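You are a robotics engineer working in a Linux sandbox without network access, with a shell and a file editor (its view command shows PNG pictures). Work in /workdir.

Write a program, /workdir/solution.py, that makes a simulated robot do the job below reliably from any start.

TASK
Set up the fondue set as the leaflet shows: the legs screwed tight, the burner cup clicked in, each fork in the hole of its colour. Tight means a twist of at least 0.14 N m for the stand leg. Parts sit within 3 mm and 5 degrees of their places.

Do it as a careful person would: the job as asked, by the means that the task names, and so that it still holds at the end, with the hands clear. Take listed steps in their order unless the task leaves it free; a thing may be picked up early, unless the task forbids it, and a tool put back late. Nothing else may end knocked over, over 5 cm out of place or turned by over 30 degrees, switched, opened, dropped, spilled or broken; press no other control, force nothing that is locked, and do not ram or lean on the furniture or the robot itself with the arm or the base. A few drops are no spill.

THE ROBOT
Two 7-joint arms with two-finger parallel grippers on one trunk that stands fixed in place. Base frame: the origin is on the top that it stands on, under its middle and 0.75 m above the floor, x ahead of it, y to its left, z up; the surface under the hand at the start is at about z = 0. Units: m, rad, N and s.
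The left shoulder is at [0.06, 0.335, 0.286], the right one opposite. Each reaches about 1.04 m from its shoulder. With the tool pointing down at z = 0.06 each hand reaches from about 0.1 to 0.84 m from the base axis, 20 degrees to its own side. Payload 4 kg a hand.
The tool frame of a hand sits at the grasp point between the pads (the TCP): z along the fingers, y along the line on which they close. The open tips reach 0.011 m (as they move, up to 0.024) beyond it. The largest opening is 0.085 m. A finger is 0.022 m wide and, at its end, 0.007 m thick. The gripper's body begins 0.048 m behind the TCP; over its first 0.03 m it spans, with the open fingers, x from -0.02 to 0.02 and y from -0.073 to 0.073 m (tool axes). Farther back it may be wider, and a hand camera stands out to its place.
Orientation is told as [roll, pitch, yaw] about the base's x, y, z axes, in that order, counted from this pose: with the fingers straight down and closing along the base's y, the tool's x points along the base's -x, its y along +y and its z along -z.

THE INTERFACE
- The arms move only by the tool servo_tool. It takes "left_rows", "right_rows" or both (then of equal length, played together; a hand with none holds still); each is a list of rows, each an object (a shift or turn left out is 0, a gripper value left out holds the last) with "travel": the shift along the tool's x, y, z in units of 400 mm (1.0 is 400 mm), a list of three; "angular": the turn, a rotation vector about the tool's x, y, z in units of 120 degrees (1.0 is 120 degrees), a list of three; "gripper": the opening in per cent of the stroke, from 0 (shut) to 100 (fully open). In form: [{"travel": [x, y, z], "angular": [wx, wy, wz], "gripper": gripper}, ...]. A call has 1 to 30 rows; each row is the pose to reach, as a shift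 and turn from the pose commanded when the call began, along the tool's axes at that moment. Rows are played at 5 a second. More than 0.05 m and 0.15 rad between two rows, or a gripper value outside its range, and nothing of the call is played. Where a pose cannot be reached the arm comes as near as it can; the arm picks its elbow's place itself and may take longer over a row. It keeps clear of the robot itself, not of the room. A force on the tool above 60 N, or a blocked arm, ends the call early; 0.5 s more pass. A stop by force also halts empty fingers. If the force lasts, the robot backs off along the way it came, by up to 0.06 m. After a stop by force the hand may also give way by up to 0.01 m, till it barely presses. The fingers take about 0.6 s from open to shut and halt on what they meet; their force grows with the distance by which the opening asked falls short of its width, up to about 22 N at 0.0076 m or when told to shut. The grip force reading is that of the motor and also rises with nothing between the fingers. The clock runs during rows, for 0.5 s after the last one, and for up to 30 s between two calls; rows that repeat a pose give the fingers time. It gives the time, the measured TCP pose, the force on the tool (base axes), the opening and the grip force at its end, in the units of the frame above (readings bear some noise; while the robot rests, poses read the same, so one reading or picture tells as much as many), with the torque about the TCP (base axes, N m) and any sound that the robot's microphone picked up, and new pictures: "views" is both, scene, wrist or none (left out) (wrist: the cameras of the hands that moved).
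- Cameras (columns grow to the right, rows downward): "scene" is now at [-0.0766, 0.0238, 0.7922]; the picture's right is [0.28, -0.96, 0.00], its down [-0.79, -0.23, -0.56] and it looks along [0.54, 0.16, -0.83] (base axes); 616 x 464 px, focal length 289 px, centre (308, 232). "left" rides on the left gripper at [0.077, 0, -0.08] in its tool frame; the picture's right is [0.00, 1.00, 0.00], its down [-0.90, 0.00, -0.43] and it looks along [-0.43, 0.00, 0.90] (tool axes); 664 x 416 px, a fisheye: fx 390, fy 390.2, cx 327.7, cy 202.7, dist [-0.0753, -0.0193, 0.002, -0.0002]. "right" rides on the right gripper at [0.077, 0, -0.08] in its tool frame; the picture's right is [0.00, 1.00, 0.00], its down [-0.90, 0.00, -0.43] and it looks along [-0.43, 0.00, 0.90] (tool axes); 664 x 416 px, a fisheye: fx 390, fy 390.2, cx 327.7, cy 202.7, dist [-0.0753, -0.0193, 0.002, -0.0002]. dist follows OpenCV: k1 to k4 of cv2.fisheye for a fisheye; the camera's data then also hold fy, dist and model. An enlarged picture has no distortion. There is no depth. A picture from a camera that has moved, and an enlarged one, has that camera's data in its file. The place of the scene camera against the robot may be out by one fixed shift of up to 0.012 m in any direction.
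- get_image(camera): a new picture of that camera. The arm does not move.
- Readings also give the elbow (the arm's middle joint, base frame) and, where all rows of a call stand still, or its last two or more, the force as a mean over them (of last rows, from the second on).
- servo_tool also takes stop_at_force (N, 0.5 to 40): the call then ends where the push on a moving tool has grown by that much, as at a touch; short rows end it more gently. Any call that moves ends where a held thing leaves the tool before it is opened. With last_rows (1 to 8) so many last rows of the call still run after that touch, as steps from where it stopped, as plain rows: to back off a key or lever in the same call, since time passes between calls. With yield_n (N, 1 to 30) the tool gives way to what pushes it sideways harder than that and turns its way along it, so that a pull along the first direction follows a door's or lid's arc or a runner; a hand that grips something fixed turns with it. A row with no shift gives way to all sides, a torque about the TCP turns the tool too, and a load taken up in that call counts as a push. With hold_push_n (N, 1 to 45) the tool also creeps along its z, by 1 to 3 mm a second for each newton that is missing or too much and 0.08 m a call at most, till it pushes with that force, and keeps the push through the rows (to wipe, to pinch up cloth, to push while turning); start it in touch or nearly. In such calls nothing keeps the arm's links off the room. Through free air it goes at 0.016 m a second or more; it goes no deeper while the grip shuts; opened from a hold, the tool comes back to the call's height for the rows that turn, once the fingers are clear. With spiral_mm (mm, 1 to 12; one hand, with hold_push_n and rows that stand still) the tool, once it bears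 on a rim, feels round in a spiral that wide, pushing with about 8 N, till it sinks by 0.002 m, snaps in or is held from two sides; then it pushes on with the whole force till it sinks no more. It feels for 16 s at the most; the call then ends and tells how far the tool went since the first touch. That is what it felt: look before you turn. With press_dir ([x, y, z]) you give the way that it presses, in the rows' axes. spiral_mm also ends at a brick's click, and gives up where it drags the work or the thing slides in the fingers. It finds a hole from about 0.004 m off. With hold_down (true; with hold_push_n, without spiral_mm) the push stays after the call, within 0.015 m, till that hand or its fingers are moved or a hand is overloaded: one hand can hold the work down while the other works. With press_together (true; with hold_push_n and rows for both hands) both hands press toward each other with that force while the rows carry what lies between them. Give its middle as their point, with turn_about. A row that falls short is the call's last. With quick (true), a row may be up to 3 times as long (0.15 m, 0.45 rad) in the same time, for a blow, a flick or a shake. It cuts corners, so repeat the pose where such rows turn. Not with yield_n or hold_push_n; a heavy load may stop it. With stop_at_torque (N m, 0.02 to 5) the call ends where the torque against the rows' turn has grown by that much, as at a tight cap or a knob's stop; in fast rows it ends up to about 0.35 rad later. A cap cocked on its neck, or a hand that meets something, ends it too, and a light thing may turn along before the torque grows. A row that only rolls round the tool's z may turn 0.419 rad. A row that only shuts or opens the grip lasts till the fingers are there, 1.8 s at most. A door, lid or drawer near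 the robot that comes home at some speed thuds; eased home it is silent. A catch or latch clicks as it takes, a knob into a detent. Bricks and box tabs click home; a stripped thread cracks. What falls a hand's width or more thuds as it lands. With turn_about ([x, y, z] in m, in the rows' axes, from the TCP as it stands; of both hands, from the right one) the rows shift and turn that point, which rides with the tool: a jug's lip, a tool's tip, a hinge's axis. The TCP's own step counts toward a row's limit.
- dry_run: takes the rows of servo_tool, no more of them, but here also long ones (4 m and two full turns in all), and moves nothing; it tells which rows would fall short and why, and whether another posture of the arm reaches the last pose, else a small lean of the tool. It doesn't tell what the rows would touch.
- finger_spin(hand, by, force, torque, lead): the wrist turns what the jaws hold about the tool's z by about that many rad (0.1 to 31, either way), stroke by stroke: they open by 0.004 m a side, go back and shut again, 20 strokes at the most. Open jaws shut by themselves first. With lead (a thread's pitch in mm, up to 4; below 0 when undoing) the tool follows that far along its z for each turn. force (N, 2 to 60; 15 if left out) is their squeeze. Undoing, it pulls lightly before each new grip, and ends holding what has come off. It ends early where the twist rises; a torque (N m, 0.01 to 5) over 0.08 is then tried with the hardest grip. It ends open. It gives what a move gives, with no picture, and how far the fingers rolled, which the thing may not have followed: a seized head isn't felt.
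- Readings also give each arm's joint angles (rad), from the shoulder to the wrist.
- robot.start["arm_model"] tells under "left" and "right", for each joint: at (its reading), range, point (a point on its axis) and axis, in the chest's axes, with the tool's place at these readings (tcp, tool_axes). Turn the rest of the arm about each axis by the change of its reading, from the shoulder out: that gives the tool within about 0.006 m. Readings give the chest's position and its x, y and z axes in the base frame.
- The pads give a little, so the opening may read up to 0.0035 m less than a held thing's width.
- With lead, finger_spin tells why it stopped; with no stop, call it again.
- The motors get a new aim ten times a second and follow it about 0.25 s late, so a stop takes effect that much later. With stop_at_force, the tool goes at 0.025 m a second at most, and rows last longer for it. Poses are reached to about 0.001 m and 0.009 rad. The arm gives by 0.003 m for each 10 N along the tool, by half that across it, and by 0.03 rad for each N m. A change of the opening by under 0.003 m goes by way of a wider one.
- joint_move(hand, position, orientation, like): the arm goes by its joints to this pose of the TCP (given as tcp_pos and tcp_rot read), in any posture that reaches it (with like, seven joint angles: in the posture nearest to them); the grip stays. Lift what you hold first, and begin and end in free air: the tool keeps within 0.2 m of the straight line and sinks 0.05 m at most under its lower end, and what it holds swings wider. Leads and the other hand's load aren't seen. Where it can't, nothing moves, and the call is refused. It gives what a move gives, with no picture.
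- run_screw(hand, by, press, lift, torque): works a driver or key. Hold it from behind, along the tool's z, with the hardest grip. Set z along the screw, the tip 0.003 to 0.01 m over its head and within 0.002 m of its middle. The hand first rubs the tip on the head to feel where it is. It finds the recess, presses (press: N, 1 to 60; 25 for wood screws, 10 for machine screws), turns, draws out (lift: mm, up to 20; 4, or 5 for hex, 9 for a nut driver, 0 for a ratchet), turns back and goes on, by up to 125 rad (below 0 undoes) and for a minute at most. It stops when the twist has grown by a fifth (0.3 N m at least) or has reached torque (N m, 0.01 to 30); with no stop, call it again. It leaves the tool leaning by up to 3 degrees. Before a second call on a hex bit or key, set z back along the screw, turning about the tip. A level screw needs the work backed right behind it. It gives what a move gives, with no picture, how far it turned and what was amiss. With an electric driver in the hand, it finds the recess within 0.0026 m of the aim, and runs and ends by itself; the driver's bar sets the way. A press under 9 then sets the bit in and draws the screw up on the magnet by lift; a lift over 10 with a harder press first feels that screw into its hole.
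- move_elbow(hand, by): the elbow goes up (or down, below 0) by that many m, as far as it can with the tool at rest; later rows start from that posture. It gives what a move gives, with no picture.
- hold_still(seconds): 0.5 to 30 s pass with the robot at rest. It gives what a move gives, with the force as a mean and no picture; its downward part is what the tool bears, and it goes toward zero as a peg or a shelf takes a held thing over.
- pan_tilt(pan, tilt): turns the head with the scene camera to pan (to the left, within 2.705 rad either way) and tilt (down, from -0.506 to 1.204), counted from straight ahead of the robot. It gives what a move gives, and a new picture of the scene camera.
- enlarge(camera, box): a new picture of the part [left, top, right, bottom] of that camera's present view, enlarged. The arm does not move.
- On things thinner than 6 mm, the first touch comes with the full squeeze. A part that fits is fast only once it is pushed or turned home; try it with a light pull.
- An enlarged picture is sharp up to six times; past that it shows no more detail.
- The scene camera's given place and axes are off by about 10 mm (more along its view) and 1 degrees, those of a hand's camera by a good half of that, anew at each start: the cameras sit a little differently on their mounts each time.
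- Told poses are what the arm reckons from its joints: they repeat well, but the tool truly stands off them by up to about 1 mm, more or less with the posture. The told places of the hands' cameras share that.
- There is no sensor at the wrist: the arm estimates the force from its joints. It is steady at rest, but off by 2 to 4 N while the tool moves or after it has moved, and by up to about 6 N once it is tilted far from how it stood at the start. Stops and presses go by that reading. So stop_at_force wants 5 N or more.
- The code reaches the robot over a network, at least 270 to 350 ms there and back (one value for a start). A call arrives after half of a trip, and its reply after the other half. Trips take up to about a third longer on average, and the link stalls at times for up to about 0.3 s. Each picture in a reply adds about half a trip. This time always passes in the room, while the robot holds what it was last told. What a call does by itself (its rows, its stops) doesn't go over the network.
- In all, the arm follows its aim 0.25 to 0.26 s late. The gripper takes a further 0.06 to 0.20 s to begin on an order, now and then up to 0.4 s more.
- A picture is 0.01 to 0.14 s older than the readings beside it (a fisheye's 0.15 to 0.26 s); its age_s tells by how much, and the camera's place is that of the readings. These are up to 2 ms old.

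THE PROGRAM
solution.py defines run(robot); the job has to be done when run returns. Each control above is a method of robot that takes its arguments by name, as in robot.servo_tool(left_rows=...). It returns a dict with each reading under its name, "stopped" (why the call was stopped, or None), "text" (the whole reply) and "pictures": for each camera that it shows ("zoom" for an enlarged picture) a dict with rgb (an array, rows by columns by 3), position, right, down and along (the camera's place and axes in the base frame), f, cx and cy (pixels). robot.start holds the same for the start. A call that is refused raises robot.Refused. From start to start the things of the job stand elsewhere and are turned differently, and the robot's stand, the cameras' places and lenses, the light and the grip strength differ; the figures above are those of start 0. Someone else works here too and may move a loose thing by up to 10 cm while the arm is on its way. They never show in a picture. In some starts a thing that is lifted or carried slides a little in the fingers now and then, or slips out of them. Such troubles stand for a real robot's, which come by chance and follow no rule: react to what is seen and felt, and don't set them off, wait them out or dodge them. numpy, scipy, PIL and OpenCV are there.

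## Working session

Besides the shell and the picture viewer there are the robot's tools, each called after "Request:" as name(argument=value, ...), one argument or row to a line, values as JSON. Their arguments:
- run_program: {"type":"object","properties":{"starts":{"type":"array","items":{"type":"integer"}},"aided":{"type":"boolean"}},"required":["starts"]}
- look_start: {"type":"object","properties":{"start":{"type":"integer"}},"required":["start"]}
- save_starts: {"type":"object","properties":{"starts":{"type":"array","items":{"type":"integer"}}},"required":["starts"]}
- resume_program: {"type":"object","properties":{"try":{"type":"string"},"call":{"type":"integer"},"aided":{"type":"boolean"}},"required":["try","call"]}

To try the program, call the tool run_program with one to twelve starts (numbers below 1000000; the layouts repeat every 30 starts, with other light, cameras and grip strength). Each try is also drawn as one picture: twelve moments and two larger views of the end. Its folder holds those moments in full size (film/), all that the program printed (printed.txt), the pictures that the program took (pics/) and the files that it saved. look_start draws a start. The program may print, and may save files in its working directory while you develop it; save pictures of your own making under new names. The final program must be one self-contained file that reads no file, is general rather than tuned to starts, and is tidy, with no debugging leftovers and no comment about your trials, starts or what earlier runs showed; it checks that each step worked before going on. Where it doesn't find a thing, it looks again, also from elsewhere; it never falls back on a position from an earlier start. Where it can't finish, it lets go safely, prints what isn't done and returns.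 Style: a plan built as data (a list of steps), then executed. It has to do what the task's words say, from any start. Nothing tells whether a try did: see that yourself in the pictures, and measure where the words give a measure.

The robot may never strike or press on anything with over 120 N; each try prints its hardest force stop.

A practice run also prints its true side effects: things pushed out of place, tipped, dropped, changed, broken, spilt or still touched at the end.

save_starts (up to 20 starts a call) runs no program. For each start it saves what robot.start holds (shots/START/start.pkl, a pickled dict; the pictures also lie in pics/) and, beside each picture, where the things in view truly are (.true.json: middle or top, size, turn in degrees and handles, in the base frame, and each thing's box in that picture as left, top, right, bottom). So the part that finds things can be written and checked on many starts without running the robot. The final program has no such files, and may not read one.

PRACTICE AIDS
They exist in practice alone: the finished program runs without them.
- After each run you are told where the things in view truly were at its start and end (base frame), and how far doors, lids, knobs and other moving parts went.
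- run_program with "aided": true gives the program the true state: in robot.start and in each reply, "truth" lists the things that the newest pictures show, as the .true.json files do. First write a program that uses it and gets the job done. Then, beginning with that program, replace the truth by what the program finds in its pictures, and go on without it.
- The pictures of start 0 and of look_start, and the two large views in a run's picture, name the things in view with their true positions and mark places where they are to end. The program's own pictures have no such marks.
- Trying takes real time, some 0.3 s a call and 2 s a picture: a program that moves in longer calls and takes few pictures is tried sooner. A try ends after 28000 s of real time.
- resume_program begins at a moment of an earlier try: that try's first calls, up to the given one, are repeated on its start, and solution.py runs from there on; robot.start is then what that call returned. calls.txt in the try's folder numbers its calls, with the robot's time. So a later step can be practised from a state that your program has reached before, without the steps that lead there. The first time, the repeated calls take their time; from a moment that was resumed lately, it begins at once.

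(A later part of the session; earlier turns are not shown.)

```bash
cd /workdir; cat src/c_vision.py src/d_hand.py
```

```text
# ------------------------------------------------------------------------------ pictures

# Colours against the table's wood: log(red / green), log(blue / green), mean log brightness.
PALETTE = {
    "wood": [(0, 0, 0.1), (0, 0.02, -0.6)],
    "brown": [(0.17, 0.07, -0.6), (0.12, 0.12, -1.4)],
    "grey": [(-0.13, 0.24, -0.2), (-0.14, 0.26, 0.35)],
    "dark": [(-0.13, 0.26, -0.95), (-0.14, 0.28, -1.7)],
    "red": [(0.5, 0.08, -0.35), (0.89, 0.23, -0.55), (0.7, -0.26, -0.85), (1.05, -0.75, -1.4)],
    "yellow": [(0, -0.94, -0.2)],
    "green": [(-0.81, -0.29, -0.5)],
    "blue": [(-0.55, 0.85, -0.4), (-0.67, 0.53, 0)],
    "purple": [(0.35, 0.99, -0.35)],
}


def camera_pose(picture):
    axes = np.array([picture["right"], picture["down"], picture["along"]]).T
    return frame(picture["position"], Rotation.from_matrix(axes).as_matrix())


def sample(image, pixels):
    """The image's values at an array [row, column, 2] of pixel places."""
    return cv2.remap(image, np.ascontiguousarray(pixels, np.float32), None, cv2.INTER_LINEAR,
                     borderMode=cv2.BORDER_REPLICATE)


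class Picture:
    """A picture without distortion, with the pose of what carried its camera."""

    def __init__(self, data, lens, carrier, opening=None):
        self.rgb, self.focal = data["rgb"], data["f"]
        self.centre = np.array([data["cx"], data["cy"]]) - 0.5
        self.size = np.array(self.rgb.shape[1::-1])
        self.lens, self.carrier, self.opening = lens, carrier, opening
        self.fingers = [] if opening is None else [solid.at(carrier) for solid in finger_solids(opening)]
        self.smooth = cv2.GaussianBlur(16 * np.sqrt(self.rgb.astype(np.float32) + 8), (0, 0), 0.8)
        self.field = self.labels = None

    @property
    def pose(self):
        return self.carrier @ self.lens.mount.pose

    def pixels(self, points):
        """Where points given in the camera's axes appear."""
        return points[..., :2] * (self.focal / np.maximum(points[..., 2:], 0.01)) + self.centre

    def holds(self, pixels):
        return ((pixels > 3) & (pixels < self.size - 4)).all(-1)

    def spots(self, points):
        """Where points given in the base frame appear."""
        view = inverse(self.pose).astype(np.float32)
        return self.pixels(points.astype(np.float32) @ view[:3, :3].T + view[:3, 3])

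    def share(self, paint, points):
        """For each row of points, the share that looks as the paint says."""
        if self.labels is None:
            tints = np.array([[1, -1, 0], [0, -1, 1], [0.1, 0.1, 0.1]], np.float32)
            shades = np.log((self.rgb + np.float32(8)) / (self.lens.wood + 8)) @ tints.T
            known = np.float32(np.vstack(list(PALETTE.values())) * [1, 1, 0.3])
            names = np.repeat(np.arange(len(PALETTE)), [len(v) for v in PALETTE.values()]).astype(np.uint8)
            self.labels = names[(shades @ (2 * known.T) - (known ** 2).sum(1)).argmax(2)]
        pixels = self.spots(points)
        columns, rows = np.moveaxis(np.clip(pixels + 0.5, 0, self.size - 1).astype(int), -1, 0)
        fits = np.array([(name in paint.colours) == paint.wanted for name in PALETTE])[self.labels[rows, columns]]
        return np.where(self.holds(pixels), fits, 0.5).mean(-1)

    def edge_map(self, blur):
        """Edge strength (up to 1) times the cosine and sine of twice the edge's direction."""
        if self.field is None:
            across, down = (cv2.Sobel(self.smooth, -1, *order, scale=0.25) for order in ((1, 0), (0, 1)))
            field = np.dstack([(down * down - across * across).sum(2), -2 * (across * down).sum(2)])
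            self.field = field / (np.hypot(field[..., :1], field[..., 1:]) + 150)
        return cv2.GaussianBlur(self.field, (0, 0), max(blur, 0.8))

    def edges_near(self, pixels, normals, reach):
        """For each pixel the offset along its normal to the likeliest edge, and that edge's strength."""
        offsets = np.arange(-reach - 1, reach + 1.01, 0.5)
        lines = pixels[:, None] + offsets[:, None] * normals[:, None]
        beside = 1.5 * (normals[:, ::-1] * [1, -1])[:, None]
        colours = sum(sample(self.smooth, lines + k * beside) for k in (-1, 0, 1)) / 3
        slope = np.linalg.norm(colours[:, 2:] - colours[:, :-2], axis=2)
        before, here, after, offsets = slope[:, :-2], slope[:, 1:-1], slope[:, 2:], offsets[2:-2]
        merit = np.sqrt(here) * (here >= before) * (here > after) * np.exp(-1.5 * (offsets / reach) ** 2)
        best = np.arange(len(pixels)), merit.argmax(1)
        bend = np.minimum(before[best] - 2 * here[best] + after[best], -1e-6)
        return offsets[best[1]] + 0.25 * (before[best] - after[best]) / bend, here[best] * (merit[best] > 0)


class Lens:
    """A camera, and where it sits on its carrier."""

    def __init__(self, link, name, carrier, spreads):
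        self.link, self.name = link, name
        picture = link.robot.start["pictures"][name]
        self.data = {key: value for key, value in picture.items() if key != "rgb"}
        self.size = np.array(picture["rgb"].shape[1::-1])
        self.mount = Guess(inverse(carrier) @ camera_pose(picture), spreads)
        self.wood = None    # the table's colour as this camera shows it

    def raw_pixels(self, spots):
        """Where directions (x / z, y / z) fall in the camera's own picture."""
        data = self.data
        if data.get("model") == "fisheye":
            spots = cv2.fisheye.distortPoints(spots[None], np.eye(3), np.array(data["dist"], float))[0]
        return spots * data["f"] + [data["cx"], data["cy"]]

    def look(self, carrier, points, opening=None):
        """A picture enlarged round some points."""
        rays = apply(inverse(carrier @ self.mount.pose), points)
        spots = np.clip(rays[:, :2] / np.maximum(rays[:, 2:], 0.01), -1.2, 1.2)
        middle, half = (spots.max(0) + spots.min(0)) / 2, np.ptp(spots, axis=0) / 2
        if self.data.get("model") == "fisheye":
            half = max(half.max() * 1.08, 0.2) * np.array([1, 0.15])
        else:
            half = max((half / self.size).max() * 1.08, 1 / (12 * self.data["f"])) * self.size
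        low, high = self.raw_pixels(np.array([middle - half, middle + half]))
        width = np.minimum(high - low, self.size)
        low = np.clip(low, 0, self.size - width)
        reply = self.link.call("enlarge", camera=self.name, box=[int(v) for v in (*low, *(low + width))])
        return Picture(reply["pictures"]["zoom"], self, carrier, opening)


# ------------------------------------------------------------------------------ fitting outlines

FLAT = (0.02, 0.02, 0, 0, 0, 0.1)    # spreads of a thing that lies on the table


class Guess:
    """A pose being refined: it may shift and turn about a pivot by about the given spreads."""

    def __init__(self, start, spreads, pivot=None):
        self.pivot = shift(*start[:3, 3]) if pivot is None else pivot
        self.rest = inverse(self.pivot) @ start
        self.spreads, self.values = np.array(spreads, float), np.zeros(6)

    @property
    def pose(self):
        return self.pivot @ twist(self.values) @ self.rest


def unhidden(points, eye, solids):
    """Which points an eye sees past some solids."""
    clear = np.ones(len(points), bool)
    if not solids or not len(points):
        return clear
    obstacles, lengths = Obstacles(solids), np.linalg.norm(eye - points, axis=1)
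    middle = points.mean(0)
    way = obstacles.each(np.linspace(middle, eye, 12)).min(1)
    near = np.flatnonzero(way < np.linalg.norm(points - middle, axis=1).max() + lengths.max() / 20)
    rays, gone = (eye - points) / lengths[:, None], np.full(len(points), 0.003)
    for _ in range(22 if len(near) else 0):
        open_ = np.flatnonzero(clear & (gone < lengths - 0.02))
        if not len(open_):
            break
        gaps = obstacles.each(points[open_] + gone[open_, None] * rays[open_], near).min(0)
        clear[open_] = gaps > -0.0004
        gone[open_] += np.maximum(gaps, 0) + 0.0015
    return clear


class Sighting:
    """A shape in a picture. body() gives its present pose in the base frame."""

    def __init__(self, picture, outline, body, solids=(), others=()):
        self.picture, self.outline, self.body = picture, outline, body
        self.solids, self.others = list(solids), list(others)
        self.choose()

    def camera(self):
        return self.picture.pose

    def choose(self):
        """Keep the edges that should show in the picture."""
        body, eye = self.body(), self.camera()[:3, 3]
        self.rows = self.outline.facing(apply(inverse(body), eye))
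        self.facing = len(self.rows)
        self.rows = self.rows[self.picture.holds(self.pixels())]
        solids = [solid.at(body) for solid in self.solids] + self.others
        self.rows = self.rows[unhidden(apply(body, self.rows[:, :3]), eye, solids)]

    def shown(self):
        return len(self.rows) / max(self.facing, 1)

    def pixels(self, along=0.0):
        view = inverse(self.camera()) @ self.body()
        return self.picture.pixels(apply(view, self.rows[:, :3] + along * self.rows[:, 3:6]))

    def measure(self, reach):
        """Look for each edge within so many pixels of where it should be."""
        pixels = self.pixels()
        self.normals = unit(self.pixels(1e-4) - pixels)[:, ::-1] * [1, -1]
        offsets, self.strengths = np.zeros((2, 0))
        if len(pixels):
            offsets, self.strengths = self.picture.edges_near(pixels, self.normals, reach)
        self.found = pixels + offsets[:, None] * self.normals

    def misses(self):
        return ((self.pixels() - self.found) * self.normals).sum(1)

    def support(self):
        """The share of the expected edges that the picture shows in their places."""
        self.measure(3)
        slack = 0.7 + 0.00025 * self.picture.focal / np.linalg.norm(self.body()[:3, 3] - self.camera()[:3, 3])
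        return ((np.abs(self.misses()) < slack) & (self.strengths > 3)).sum() / max(len(self.rows), 25)

    def scores(self, shifts, step):
        """How well the edges fit with the body shifted by each of some vectors, a step apart."""
        if len(self.rows) < 10:
            return np.zeros(len(shifts))
        camera, every = inverse(self.camera()), slice(None, None, 1 + len(self.rows) // 140)
        points = apply(camera @ self.body(), self.rows[every, :3])
        along = unit(self.pixels(1e-4) - self.pixels())[every]
        doubled = np.c_[along[:, 0] ** 2 - along[:, 1] ** 2, 2 * along[:, 0] * along[:, 1]].astype(np.float32)
        field = self.picture.edge_map(0.45 * step * self.picture.focal / max(points[:, 2].mean(), 0.05))
        pixels = self.picture.pixels(points.astype(np.float32) + (shifts @ camera[:3, :3].T).astype(np.float32)[:, None])
        return np.einsum("snk,nk->s", sample(field, pixels), doubled) / len(doubled)


def refine(sightings, guesses, reaches=(6, 4, 3, 2)):
    """Adjust the guesses till the outlines lie on the pictures' edges."""
    free = [(guess, k) for guess in guesses for k in np.flatnonzero(guess.spreads)]
    for stage, reach in enumerate(reaches):
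        for sighting in sightings:
            if stage == len(reaches) - 2:
                sighting.choose()
            sighting.measure(reach)
        misses = np.concatenate([s.misses() for s in sightings])
        trust = np.concatenate([np.clip((s.strengths - 1.5) / 4, 0, 1) for s in sightings])
        rates = []
        for guess, k in free:
            guess.values[k] += 1e-5
            rates.append((np.concatenate([s.misses() for s in sightings]) - misses) * guess.spreads[k] / 1e-5)
            guess.values[k] -= 1e-5
        rates, gone = np.array(rates), np.array([guess.values[k] / guess.spreads[k] for guess, k in free])
        change = np.zeros(len(free))
        for scale in reach * np.array([0.6, 0.4, 0.3, 0.25, 0.25]):
            weighted = rates * (0.5 * trust / (1 + ((misses + change @ rates) / scale) ** 2) ** 2)
            change = -np.linalg.solve(weighted @ rates.T + np.eye(len(free)), weighted @ misses + gone)
        for (guess, k), amount in zip(free, change):
            guess.values[k] += amount * guess.spreads[k]


def lattice(step, *spans):
    """Points a step apart, out to either side by each of some vectors."""
    points = np.zeros((1, 3))
    for span in spans:
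        count = round(np.linalg.norm(span) / step)
        points = (points[:, None] + np.outer(np.arange(-count, count + 1) * step, unit(np.array(span)))).reshape(-1, 3)
    return points


def peaks(points, scores, spacing, count):
    """The best-scoring points that lie some way apart."""
    scores, best = scores.copy(), []
    while len(best) < count and len(scores) and scores.max() > 0:
        best.append(scores.argmax())
        scores[np.linalg.norm(points - points[best[-1]], axis=1) < spacing] = 0
    return best


# ------------------------------------------------------------------------------ moving a hand

class Link:
    """Calls to the robot, its latest readings and the sounds that it has heard."""

    def __init__(self, robot):
        self.robot = robot
        self.readings, self.heard = robot.start, set()

    def call(self, control, **arguments):
        try:
            reply = getattr(self.robot, control)(**arguments)
        except self.robot.Refused as refusal:
            raise Setback(f"{control} was refused: {refusal}") from None
        if "left_tcp_pos" in reply:
            self.readings = reply
        self.heard.update(str(reply.get("heard", "")).replace(",", " ").split())
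        return reply


class Hand:
    """One arm with its gripper and camera."""

    def __init__(self, link, name):
        self.link, self.name = link, name
        start = link.robot.start
        self.arm = Arm(start["arm_model"][name], np.array(start["chest position"]))
        self.lens = Lens(link, name, self.pose, [0.005] * 3 + [0.01] * 3)
        self.chance = np.random.default_rng(0)

    def reading(self, key):
        return np.array(self.link.readings[f"{self.name}_{key}"])

    @property
    def pose(self):
        axes = Rotation.from_euler("xyz", self.reading("tcp_rot")).as_matrix()
        return frame(self.reading("tcp_pos"), axes) @ DOWN

    @property
    def posture(self):
        return self.reading("joint angles")

    @property
    def opening(self):
        return float(self.reading("opening"))

    def solids(self, posture):
        """This arm as an obstacle for the other one."""
        points, _, tool = (a[0] for a in self.arm.forward(posture[None]))
        palm = apply(tool, [[0, 0, -0.06]])[0]
        return [capsule(points[1], points[3], 0.07), capsule(points[3], points[5], 0.07),
                capsule(points[5], palm, 0.07), Solid(shift(*palm), (0, 0, 0), skin=0.12)]

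    def look(self, points):
        return self.lens.look(self.pose, points, self.opening)

    def look_wide(self):
        return self.look(apply(self.pose, [[0.16, y, 0.2] for y in (-0.19, 0.19)] + [[-0.15, 0, 0.2]]))

    # -- planning

    def options(self, poses, obstacles):
        """Postures for the first pose from which all poses are reached, and what each costs."""
        nothing = np.zeros((0, 7)), np.zeros(0)
        found = [self.arm.postures(pose) for pose in poses]
        if any(f is None for f in found):
            return nothing
        postures, links = np.array([f[0] for f in found]), np.array([f[1] for f in found])
        slack = self.arm.slack(postures).min(0)
        usable = (slack.min(-1) > 0.08) & (np.abs(postures - postures[0]).max((0, 3)) < 1.3)
        if not usable.any():
            return nothing
        gaps = obstacles.gaps(links.reshape(-1, 4), 0.08).reshape(links.shape[:3]).min((0, 2))
        usable &= gaps > 0
        cost = (np.maximum(0.6 - slack[..., [0, 2, 4, 6]], 0).sum(-1) * 2
                + np.maximum(0.25 - slack[..., [1, 3, 5]], 0).sum(-1) * 3
                + np.abs(SWIVELS) * 0.7 + np.maximum(0.06 - gaps, 0) * 15
                + np.maximum(0.4 - np.abs(postures[..., 5]).min(0), 0) * 3)
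        return postures[0][usable], cost[usable]

    def margin(self, start, end, balls, obstacles, enough):
        """The least gap on the joints' straight way between two postures."""
        count = 1 + int(np.abs(end - start).max() / 0.05)
        points, _, tools = self.arm.forward(np.linspace(start, end, count + 1))
        least = obstacles.gaps(link_balls(self.arm.shoulder, points[:, 3], points[:, 5]).reshape(-1, 4)).min()
        for k in np.argsort(np.abs(np.arange(count + 1) - count / 2)):
            if least < enough:
                break
            least = min(least, obstacles.gaps(carried(tools[k], balls)).min())
        return least

    def route(self, goal, balls, obstacles):
        """Postures to pass on a free way from the present posture to the goal."""
        start = self.posture
        need = min(0.02, *(self.margin(q, q, balls, obstacles, -1) - 0.003 for q in (start, goal)))

        def free(*postures):
            return all(self.margin(a, b, balls, obstacles, need) >= need for a, b in zip(postures, postures[1:]))

        if free(start, goal):
            return [goal]
        ends = self.arm.forward(np.array([start, goal]))[2]
        for height in (0.05, 0.1, 0.16):
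            above = [self.arm.settle(q, raised(end, height)) for q, end in zip((start, goal), ends)]
            if self.arm.slack(np.array(above)).min() > 0.04:
                for way in ([above[0]], [above[1]], above):
                    if free(start, *way, goal):
                        return way + [goal]
        for spread in np.linspace(0.15, 0.7, 250):
            via = start + self.chance.uniform(0.2, 0.8) * (goal - start) + self.chance.normal(0, spread, 7)
            if self.arm.slack(via).min() > 0.1 and free(via, via) and free(start, via, goal):
                return [via, goal]
        raise Setback(f"no free way for the {self.name} hand")

    # -- moving

    def swing(self, goal, depth=0):
        """Go to a posture by the joints, in pieces that keep the tool near a straight line."""
        start = self.posture
        tools = self.arm.forward(np.linspace(start, goal, 9))[2]
        places = tools[:, :3, 3]
        bow = np.linalg.norm(places - np.linspace(places[0], places[-1], 9), axis=1).max()
        sag = min(places[0, 2], places[-1, 2]) - places[:, 2].min()
        if depth >= 3 or (bow < 0.1 and sag < 0.025 and np.abs(goal - start).max() < 2.4):
            rpy = Rotation.from_matrix((tools[-1] @ DOWN)[:3, :3]).as_euler("xyz")
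            try:
                reply = self.link.call("joint_move", hand=self.name, position=places[-1].tolist(),
                                       orientation=rpy.tolist(), like=goal.tolist())
            except Setback:
                if depth >= 3:
                    raise
            else:
                if reply["stopped"]:
                    raise Setback(f"the {self.name} arm was stopped: {reply['stopped']}")
                return
        self.swing((start + goal) / 2, depth + 1)
        self.swing(goal, depth + 1)

    def travel(self, pose, posture, balls, obstacles):
        for via in self.route(self.arm.settle(posture, pose), balls, obstacles):
            self.swing(via)

    def rows(self, rows, **how):
        return self.link.call("servo_tool", **{f"{self.name}_rows": rows}, views="none", **how)

    def slide(self, goal, step=0.025, **how):
        """Move the tool in a straight line; the reply tells whether something stopped it."""
        while True:
            way = untwist(inverse(self.pose) @ goal)
            count = max(1, math.ceil(np.linalg.norm(way[:3]) / step), math.ceil(np.linalg.norm(way[3:]) / 0.1))
            rows = [{"travel": (way[:3] * k / count / 0.4).tolist(), "angular": (way[3:] * k / count / THIRD).tolist()}
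                    for k in range(1, min(count, 30) + 1)]
            reply = self.rows(rows, **how)
            if count <= 30 or reply["stopped"] or "out of reach" in reply["text"]:
                return reply

    def go(self, goal, step=0.025, **how):
        """Move in a straight line through free air and make sure of arriving."""
        reply = self.slide(goal, step, **how)
        distance, angle = apart(self.pose, goal)
        if distance > 0.004 or angle > 0.03:
            raise Setback(f"the {self.name} hand fell short by {distance:.3f} m: {reply['stopped'] or 'no stop'}")

    def steady(self, goal):
        """Go to a pose and trim away what the arm's sag leaves over."""
        self.go(goal)
        for _ in range(2):
            distance, angle = apart(self.pose, goal)
            if distance > 0.0003 or angle > 0.003:
                self.slide(goal)

    def grip(self, opening):
        return self.rows([{"gripper": float(np.clip(100 * opening / STROKE, 0, 100))}])
```

```bash
cd /workdir; cat src/e_plan.py src/f_bench.py
```

```text
# ------------------------------------------------------------------------------ choosing grasps

TRAVEL_HEIGHT = 0.125   # what is carried stays above this, and so above every loose part
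SLAB = box((-2, 2), (-2, 2), (-1, TRAVEL_HEIGHT - 0.025))
TILTS = (0.0, 0.2, -0.2, 0.38, -0.38, 0.55, -0.55, 0.75, -0.75)


@dataclass
class Choice:
    """A tool pose at a part, and the posture in which the hand waits near it."""
    cost: float
    hand: Hand
    tool: np.ndarray
    waiting: np.ndarray
    posture: np.ndarray


def backed(tool, least=0.09):
    """The tool drawn back along its axis, to where its camera sees what it worked on."""
    rise = max(-tool[2, 2], 0.5)
    return tool @ shift(z=-min(max(least, (TRAVEL_HEIGHT + 0.025 - tool[2, 3]) / rise), 0.16))


def between(a, b):
    return [frame(a[:3, 3] + k * (b[:3, 3] - a[:3, 3]), a[:3, :3]) for k in (0.12, 0.27, 0.45, 0.7, 1.0)]


def rise_from(kind, pose):
    """How far a part is lifted to be carried off, or held over its place."""
    lowest = carried(pose, kind.balls())[:, 2].min()
    return max(TRAVEL_HEIGHT + 0.015 - lowest, kind.depth + 0.035 if lean(pose) < 1 else 0)


def rate(hand, tool, waiting, other, balls, obstacles):
    """Choices for a tool pose that is reached from one pose and left for another."""
    postures, costs = hand.options([waiting, tool, other], obstacles)
    if not len(costs):
        return []
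    gap = 1.0
    for pose in [tool] + between(tool, waiting) + between(tool, other):
        gap = min(gap, obstacles.gaps(carried(pose, balls), 0.02).min())
        if gap < 0.001:
            return []
    costs = costs + 120 * max(0.014 - gap, 0)
    return [Choice(costs[k], hand, tool, waiting, postures[k]) for k in np.argsort(costs)[:8]]


def pick_choices(hand, part, tool, obstacles):
    hold = part.kind.hold
    balls = gripper_balls(hold.width + hold.slack)
    own = Obstacles(part.solids() + [box((-2, 2), (-2, 2), (-1, 0))])
    if min(own.gaps(carried(pose, balls)).min() for pose in [tool] + between(tool, backed(tool))[:2]) < 0.0008:
        return []
    return rate(hand, tool, backed(tool), raised(tool, rise_from(part.kind, part.pose)), balls, obstacles)


def place_choices(hand, kind, tool, rise, obstacles):
    balls = gripper_balls(kind.hold.width + min(kind.hold.slack, 0.012))
    return rate(hand, tool, raised(tool, rise), backed(tool), balls, obstacles)


def effort(postures, other):
    """What it costs to go from each of some postures to another."""
    way = np.abs(np.asarray(postures) - other)
    return 0.12 * way.max(-1) + 0.1 * way[..., :6].sum(-1)


def best_carry(hand, part, goals, obstacles, banned, limit):
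    """The cheapest grasp, under a cost limit, with which the hand can bring the part to one of some poses."""
    best, known = None, {}
    rise = rise_from(part.kind, goals[0])
    for tilt in TILTS:
        extra = 3.0 * abs(tilt) if lean(part.pose) < 1 else 2.0 * abs(tilt - 0.35)
        if extra >= limit:
            continue
        for tool in grasps(part, tilt):
            if any(hand is h and apart(tool, pose)[1] < 0.15 for h, pose in banned):
                continue
            picks = pick_choices(hand, part, tool, obstacles)
            if not picks or picks[0].cost + extra >= limit:
                continue
            places = []
            for end in goals:
                pose = end @ inverse(part.pose) @ tool
                key = (np.round(pose, 3) + 0.0).tobytes()
                if key not in known:
                    known[key] = place_choices(hand, part.kind, pose, rise, obstacles)
                places += known[key]
            if not places:
                continue
            postures, costs = np.array([c.posture for c in places]), np.array([c.cost for c in places])
            for pick in picks:
                pick.cost += extra + effort(hand.posture, pick.posture) + (costs + effort(postures, pick.posture)).min()
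                if pick.cost < limit:
                    best, limit = pick, pick.cost
    return best


def cheapest(choices):
    return min(choices, key=lambda choice: choice.cost + effort(choice.hand.posture, choice.posture), default=None)


def best_place(hand, kind, held, goals, obstacles):
    """The cheapest way for the hand to bring the part that it holds to one of some poses."""
    rise = rise_from(kind, goals[0])
    return cheapest([choice for goal in goals for choice in place_choices(hand, kind, goal @ inverse(held), rise, obstacles)])


def best_spin(hand, part, obstacles):
    """The cheapest grasp along the part's axis; the arm must have room for rolling both ways."""
    choices = []
    for tool in grasps(part, 0.0):
        postures = hand.options([tool, tool @ turn(Z, -1.0), tool @ turn(Z, 1.0)], obstacles)[0]
        choices += [choice for choice in pick_choices(hand, part, tool, obstacles)
                    if len(postures) and np.abs(postures - choice.posture).max(1).min() < 0.6]
    return cheapest(choices)


def best_view(hand, target, distance, solids, seen_from=()):
    """The cheapest pose from which the hand's camera sees a point, from a new side if it can."""
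    obstacles, balls, choices = Obstacles(solids + [SLAB]), gripper_balls(STROKE), []
    for tilt in (0.0, 0.25, -0.25, 0.5, -0.5, 0.75, -0.75):
        for yaw in around(12):
            tool = shift(*target) @ turn(Z, yaw) @ turn(Y, tilt) @ DOWN @ shift(z=-distance)
            extra = 2.5 * abs(tilt) + sum(3 * max(1.6 - apart(tool, other)[1], 0) for other in seen_from)
            if choices and extra > choices[0].cost:
                continue
            postures, costs = hand.options([tool], obstacles)
            if not len(costs) or obstacles.gaps(carried(tool, balls)).min() < 0.025:
                continue
            eye = (tool @ hand.lens.mount.pose)[:3, 3]
            costs = costs + extra + effort(postures, hand.posture) + 4 * ~unhidden(target[None] + 0.03 * Z, eye, solids)
            choices.append(Choice(costs.min(), hand, tool, tool, postures[costs.argmin()]))
            choices.sort(key=lambda choice: choice.cost)
    return choices[0] if choices else None


def resting(hand, obstacles):
    """A pose high over the arm's own side of the table, where it is out of the other's way."""
    choices = []
    for roll in around(4):
        tool = shift(0.5, hand.arm.shoulder[1], 0.68) @ turn(Y, -1.0) @ turn(Z, roll) @ DOWN
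        choices += [Choice(cost, hand, tool, tool, posture) for posture, cost in zip(*hand.options([tool], obstacles))]
    return cheapest(choices)


# ------------------------------------------------------------------------------ what is on the table

class Bench:
    """Where the board, the leaflet and the parts are known to be."""

    def __init__(self, parts):
        self.board, self.leaflet = Part("board", BOARD), Part("leaflet", LEAFLET)
        self.parts, self.room = parts, []
        self.spent = []     # where forks have lain, and their rack may still be

    def solids(self, *without):
        things = [self.board, self.leaflet, *self.parts]
        return STAND + [solid for thing in things if thing not in without for solid in thing.solids()]

    def sighting(self, picture, part, body, *without):
        return Sighting(picture, part.kind.outline, body, part.kind.solids,
                        self.solids(part, *without) + picture.fingers)

    def best_fit(self, picture, part, starts, spans, step):
        """The pose, shifted from one of some starts along the spans, whose edges fit best."""
        shifts, fits = lattice(step, *spans), []
        for start in starts:
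            scores = self.sighting(picture, part, lambda: start).scores(shifts, step)
            fits.append((scores.max(), shift(*shifts[scores.argmax()]) @ start))
        return max(fits, key=lambda fit: fit[0])[1]

    def find_board(self, picture):
        """Find the board and the leaflet behind it in a picture of the head's camera."""
        starts = [shift(0.4, y) @ turn(Z, yaw) for y in (-0.3, 0, 0.3) for yaw in np.arange(-0.3, 0.31, 0.1)]
        board = Guess(self.best_fit(picture, self.board, starts, (0.18 * X, 0.16 * Y), 0.006), FLAT)
        sighting = self.sighting(picture, self.board, lambda: board.pose)
        refine([sighting], [board, picture.lens.mount], (5, 4, 3, 3, 2, 2))
        if sighting.support() < 0.7:
            return False
        self.board.pose, self.room = board.pose, room(board.pose)
        starts = [board.pose @ shift(0.14, -0.03) @ turn(Z, yaw) for yaw in np.arange(-0.12, 0.13, 0.03)]
        leaflet = Guess(self.best_fit(picture, self.leaflet, starts, (0.04 * X, 0.14 * Y), 0.004), FLAT)
        sighting = self.sighting(picture, self.leaflet, lambda: leaflet.pose)
        refine([sighting], [leaflet], (4, 3, 2, 2))
        self.leaflet.pose = leaflet.pose
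        return sighting.support() > 0.5

    def calibrate(self, pictures):
        """Fit the hands' cameras to their own fingers and to the board, and the board with them."""
        sightings, mounts = [], {picture.lens.mount: picture.lens.mount.values.copy() for picture in pictures}
        for picture in pictures:
            fingers = Sighting(picture, finger_outline(picture.opening), lambda tool=picture.carrier: tool)
            if not picture.lens.mount.values.any():
                shifts = lattice(0.0012, 0.011 * X, 0.011 * Y, 0.011 * Z)
                picture.lens.mount.values[:3] = -shifts[fingers.scores(shifts @ picture.carrier[:3, :3].T, 0.0012).argmax()]
                refine([fingers], [picture.lens.mount], (6, 6, 4, 3, 2, 2))
            sightings.append(fingers)
        starts = [self.board.pose @ turn(Z, yaw) for yaw in np.arange(-0.06, 0.07, 0.02)]
        board = Guess(self.best_fit(pictures[-1], self.board, starts, (0.05 * X, 0.05 * Y), 0.002), FLAT)
        sightings += [self.sighting(picture, self.board, lambda: board.pose) for picture in pictures]
        refine(sightings, [board, *mounts], (10, 8, 6, 4, 3, 2, 2))
        if min(sighting.support() for sighting in sightings) < 0.55:
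            for mount, values in mounts.items():
                mount.values = values
            return False
        self.leaflet.pose = board.pose @ inverse(self.board.pose) @ self.leaflet.pose
        self.board.pose, self.room = board.pose, room(board.pose)
        return True

    def move_board(self, pose):
        """The board has been seen at a pose; what is fitted to it goes along."""
        pose = shift(*pose[:2, 3]) @ turn(Z, heading(pose[:, 0]))
        for part in self.parts:
            if part.fitted:
                part.pose = pose @ inverse(self.board.pose) @ part.pose
        self.board.pose = pose

    def track_board(self, pictures):
        """The board's pose as these pictures show it, or None if they show that it is gone."""
        start = self.board.pose
        for searched in (False, True):
            board = Guess(start, (0.003, 0.003, 0.0007, 0.002, 0.002, 0.01))
            sightings = [self.sighting(picture, self.board, lambda: board.pose) for picture in pictures]
            if len(sightings[0].rows) < 40 and not searched:
                return start
            refine(sightings, [board], (8, 6, 4, 3, 2))
            if sightings[0].support() > (0.6 if searched else 0.45):
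                self.move_board(board.pose)
                return board.pose
            if not searched:
                starts = [start @ turn(Z, yaw) for yaw in np.arange(-0.3, 0.31, 0.03)]
                start = self.best_fit(pictures[0], self.board, starts, (0.11 * X, 0.11 * Y), 0.004)
        return None

    # -- loose parts

    def table(self, picture, step):
        """Points of the table top that lie in the picture, near enough to make things out."""
        points = apply(self.board.pose, [-0.07, -0.0425, 0]) + lattice(step, 0.38 * X, 0.6 * Y)
        near = np.linalg.norm(points - picture.pose[:3, 3], axis=1) < 1.9e-3 * picture.focal
        return points[near & picture.holds(picture.spots(points))]

    def take_white(self, picture):
        """Learn from the bare table how the picture's camera shows colours."""
        points = self.table(picture, 0.02)
        points = points[unhidden(points, picture.pose[:3, 3], self.solids() + picture.fingers)]
        if len(points) > 100 or picture.lens.wood is None:
            picture.lens.wood = np.median(sample(picture.rgb, picture.spots(points)[None])[0], 0).astype(np.float32)

    def candidates(self, picture, part, count=4):
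        """Poses on the table at which the picture shows the part's colours, each with its odds."""
        kind, others, found = part.kind, self.solids(part), []
        table = self.table(picture, 0.004)
        for rest in kind.rests:
            core = apply(rest.pose, kind.paint[0].points)
            places = table[picture.share(kind.paint[0], table[:, None] + core) > 0.55]
            if not len(places):
                continue
            middles = places + core.mean(0)
            places = places[(Obstacles(others).gaps(np.c_[middles, np.zeros(len(middles))]) > 0.003)
                            & unhidden(middles, picture.pose[:3, 3], others + picture.fingers)]
            period = kind.period if lean(rest.pose) < 1 else 2 * math.pi
            poses = [turn(Z, yaw) @ rest.pose for yaw in np.arange(0, period + 0.01, 0.08)]
            scores = np.array([np.prod([picture.share(paint, places[:, None] + apply(pose, paint.points))
                                        for paint in (*kind.paint, *rest.paint)], axis=0) for pose in poses])
            best = scores.max(0)
            for k in peaks(places, best, 0.025, count):
                plateau = (best > 0.85 * best[k]) & (np.linalg.norm(places - places[k], axis=1) < 0.025)
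                k = np.linalg.norm(places - places[plateau].mean(0), axis=1).argmin()
                yaws = np.flatnonzero(scores[:, k] >= best[k])
                found.append((best[k], 1.0 if rest is kind.rests[0] else 0.85, shift(*places[k]) @ poses[yaws[len(yaws) // 2]]))
        found.sort(key=lambda entry: -entry[0])
        return [(odds, pose) for score, odds, pose in found[:count] if score > max(0.2, 0.6 * found[0][0])]

    def judge(self, picture, part, start):
        """How sure the picture makes it (0 to 1) that the part is near a pose, and where."""
        guess = Guess(self.best_fit(picture, part, [start], (0.01 * X, 0.01 * Y), 0.002), FLAT)
        sighting = self.sighting(picture, part, lambda: guess.pose)
        if sighting.shown() < 0.3:
            return 0.0, start
        refine([sighting], [guess], (6, 5, 4, 3, 2))
        shares = [sighting.shown()]
        if start[2, 3] < 0.03:
            shares += [picture.share(paint, apply(guess.pose, paint.points)) for paint in part.kind.paint]
        return sighting.support() * np.prod(np.minimum(np.array(shares) / 0.7, 1)), guess.pose

    def search(self, picture, parts):
        """Look for some parts in a picture, the large ones first, and keep the surest finds."""
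        self.take_white(picture)
        for part in sorted(parts, key=lambda part: (-part.kind.bulk(), part.sure)):
            for odds, start in self.candidates(picture, part):
                sure, pose = self.judge(picture, part, start)
                if odds * sure > max(part.sure, 0.55):
                    part.sure, part.pose = odds * sure, pose

    def review(self, picture, wanted):
        """Check that a wanted part, and the loose ones in full view, are still in their places."""
        self.take_white(picture)
        for part in self.parts:
            if part.pose is None or (part.fitted and part is not wanted):
                continue
            near = np.linalg.norm(part.middle() - picture.pose[:3, 3]) < 0.4
            if part is wanted or (near and self.sighting(picture, part, lambda: part.pose).shown() > 0.85):
                sure, pose = self.judge(picture, part, part.pose)
                if sure > 0.5:
                    part.sure, part.pose = sure, pose
                elif part is wanted or sure < 0.25:
                    part.lose()
        self.search(picture, [part for part in self.parts if part.pose is None or (part is wanted and part.kind in FORKS)])

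    def pinpoint(self, picture, part):
        """Measure a part from close by; False if it is not where it was."""
        spreads = (0.002, 0.002, 0.002, 0.01, 0.01, 0.02) if lean(part.pose) > 1 else (0.002, 0.002, 0, 0, 0, 0.02)
        guess = Guess(part.pose, spreads, shift(*part.middle()))
        sighting = self.sighting(picture, part, lambda: guess.pose)
        refine([sighting], [guess], (10, 8, 6, 4, 3, 2))
        if sighting.support() < 0.4:
            return False
        part.pose = guess.pose
        return True

    # -- parts in the hand and in their places

    def in_hand(self, pictures, part, held):
        """The pose of a held part in the tool's axes, or None if the pictures do not show it."""
        tool, pads = pictures[0].carrier, shift(z=0.012)
        for searched in (False, True):
            guess = Guess(held, (0.002, 0.0005, 0.002, 0.02, 0.03, 0.02), pads)
            sightings = [self.sighting(picture, part, lambda: tool @ guess.pose) for picture in pictures]
            refine(sightings, [guess], (10, 8, 6, 4, 3, 2))
            if max(sighting.support() for sighting in sightings) > 0.5:
                return guess.pose
            if not searched:
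                starts = [tool @ pads @ turn(Y, angle) @ inverse(pads) @ held for angle in np.arange(-0.6, 0.61, 0.04)]
                held = inverse(tool) @ self.best_fit(pictures[0], part, starts, 0.03 * tool[:3, [0, 2]].T, 0.0015)
        return None

    def sits(self, pictures, part, place):
        """Whether the pictures show the part in its place on the board. Its pose is set as they show it."""
        board = self.track_board(pictures)
        if board is None:
            raise Setback("the board is not where it was")
        goal = part.kind.turned_like(board @ place, part.pose)
        start = goal
        for searched in (False, True):
            guess = Guess(start, (0.002, 0.002, 0.0015, 0.03, 0.03, 0.05))
            sightings = [self.sighting(picture, part, lambda: guess.pose) for picture in pictures]
            refine(sightings, [guess], (8, 6, 4, 3, 2))
            if max(sighting.support() for sighting in sightings) > 0.5:
                distance, angle = apart(guess.pose, part.kind.turned_like(goal, guess.pose))
                part.sure, part.fitted = 1.0, distance < 0.0025 and angle < 0.065
                part.pose = part.kind.turned_like(self.board.pose @ place, goal) if part.fitted else guess.pose
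                return part.fitted
            if not searched:
                starts = [raised(goal, height) @ turn(Z, yaw) for height in (0, 0.005, 0.01, 0.015)
                          for yaw in (np.arange(-0.3, 0.31, 0.06) if part.kind.period else [0])]
                start = self.best_fit(pictures[0], part, starts, (0.015 * X, 0.015 * Y), 0.0015)
        part.fitted = False
        return False
```

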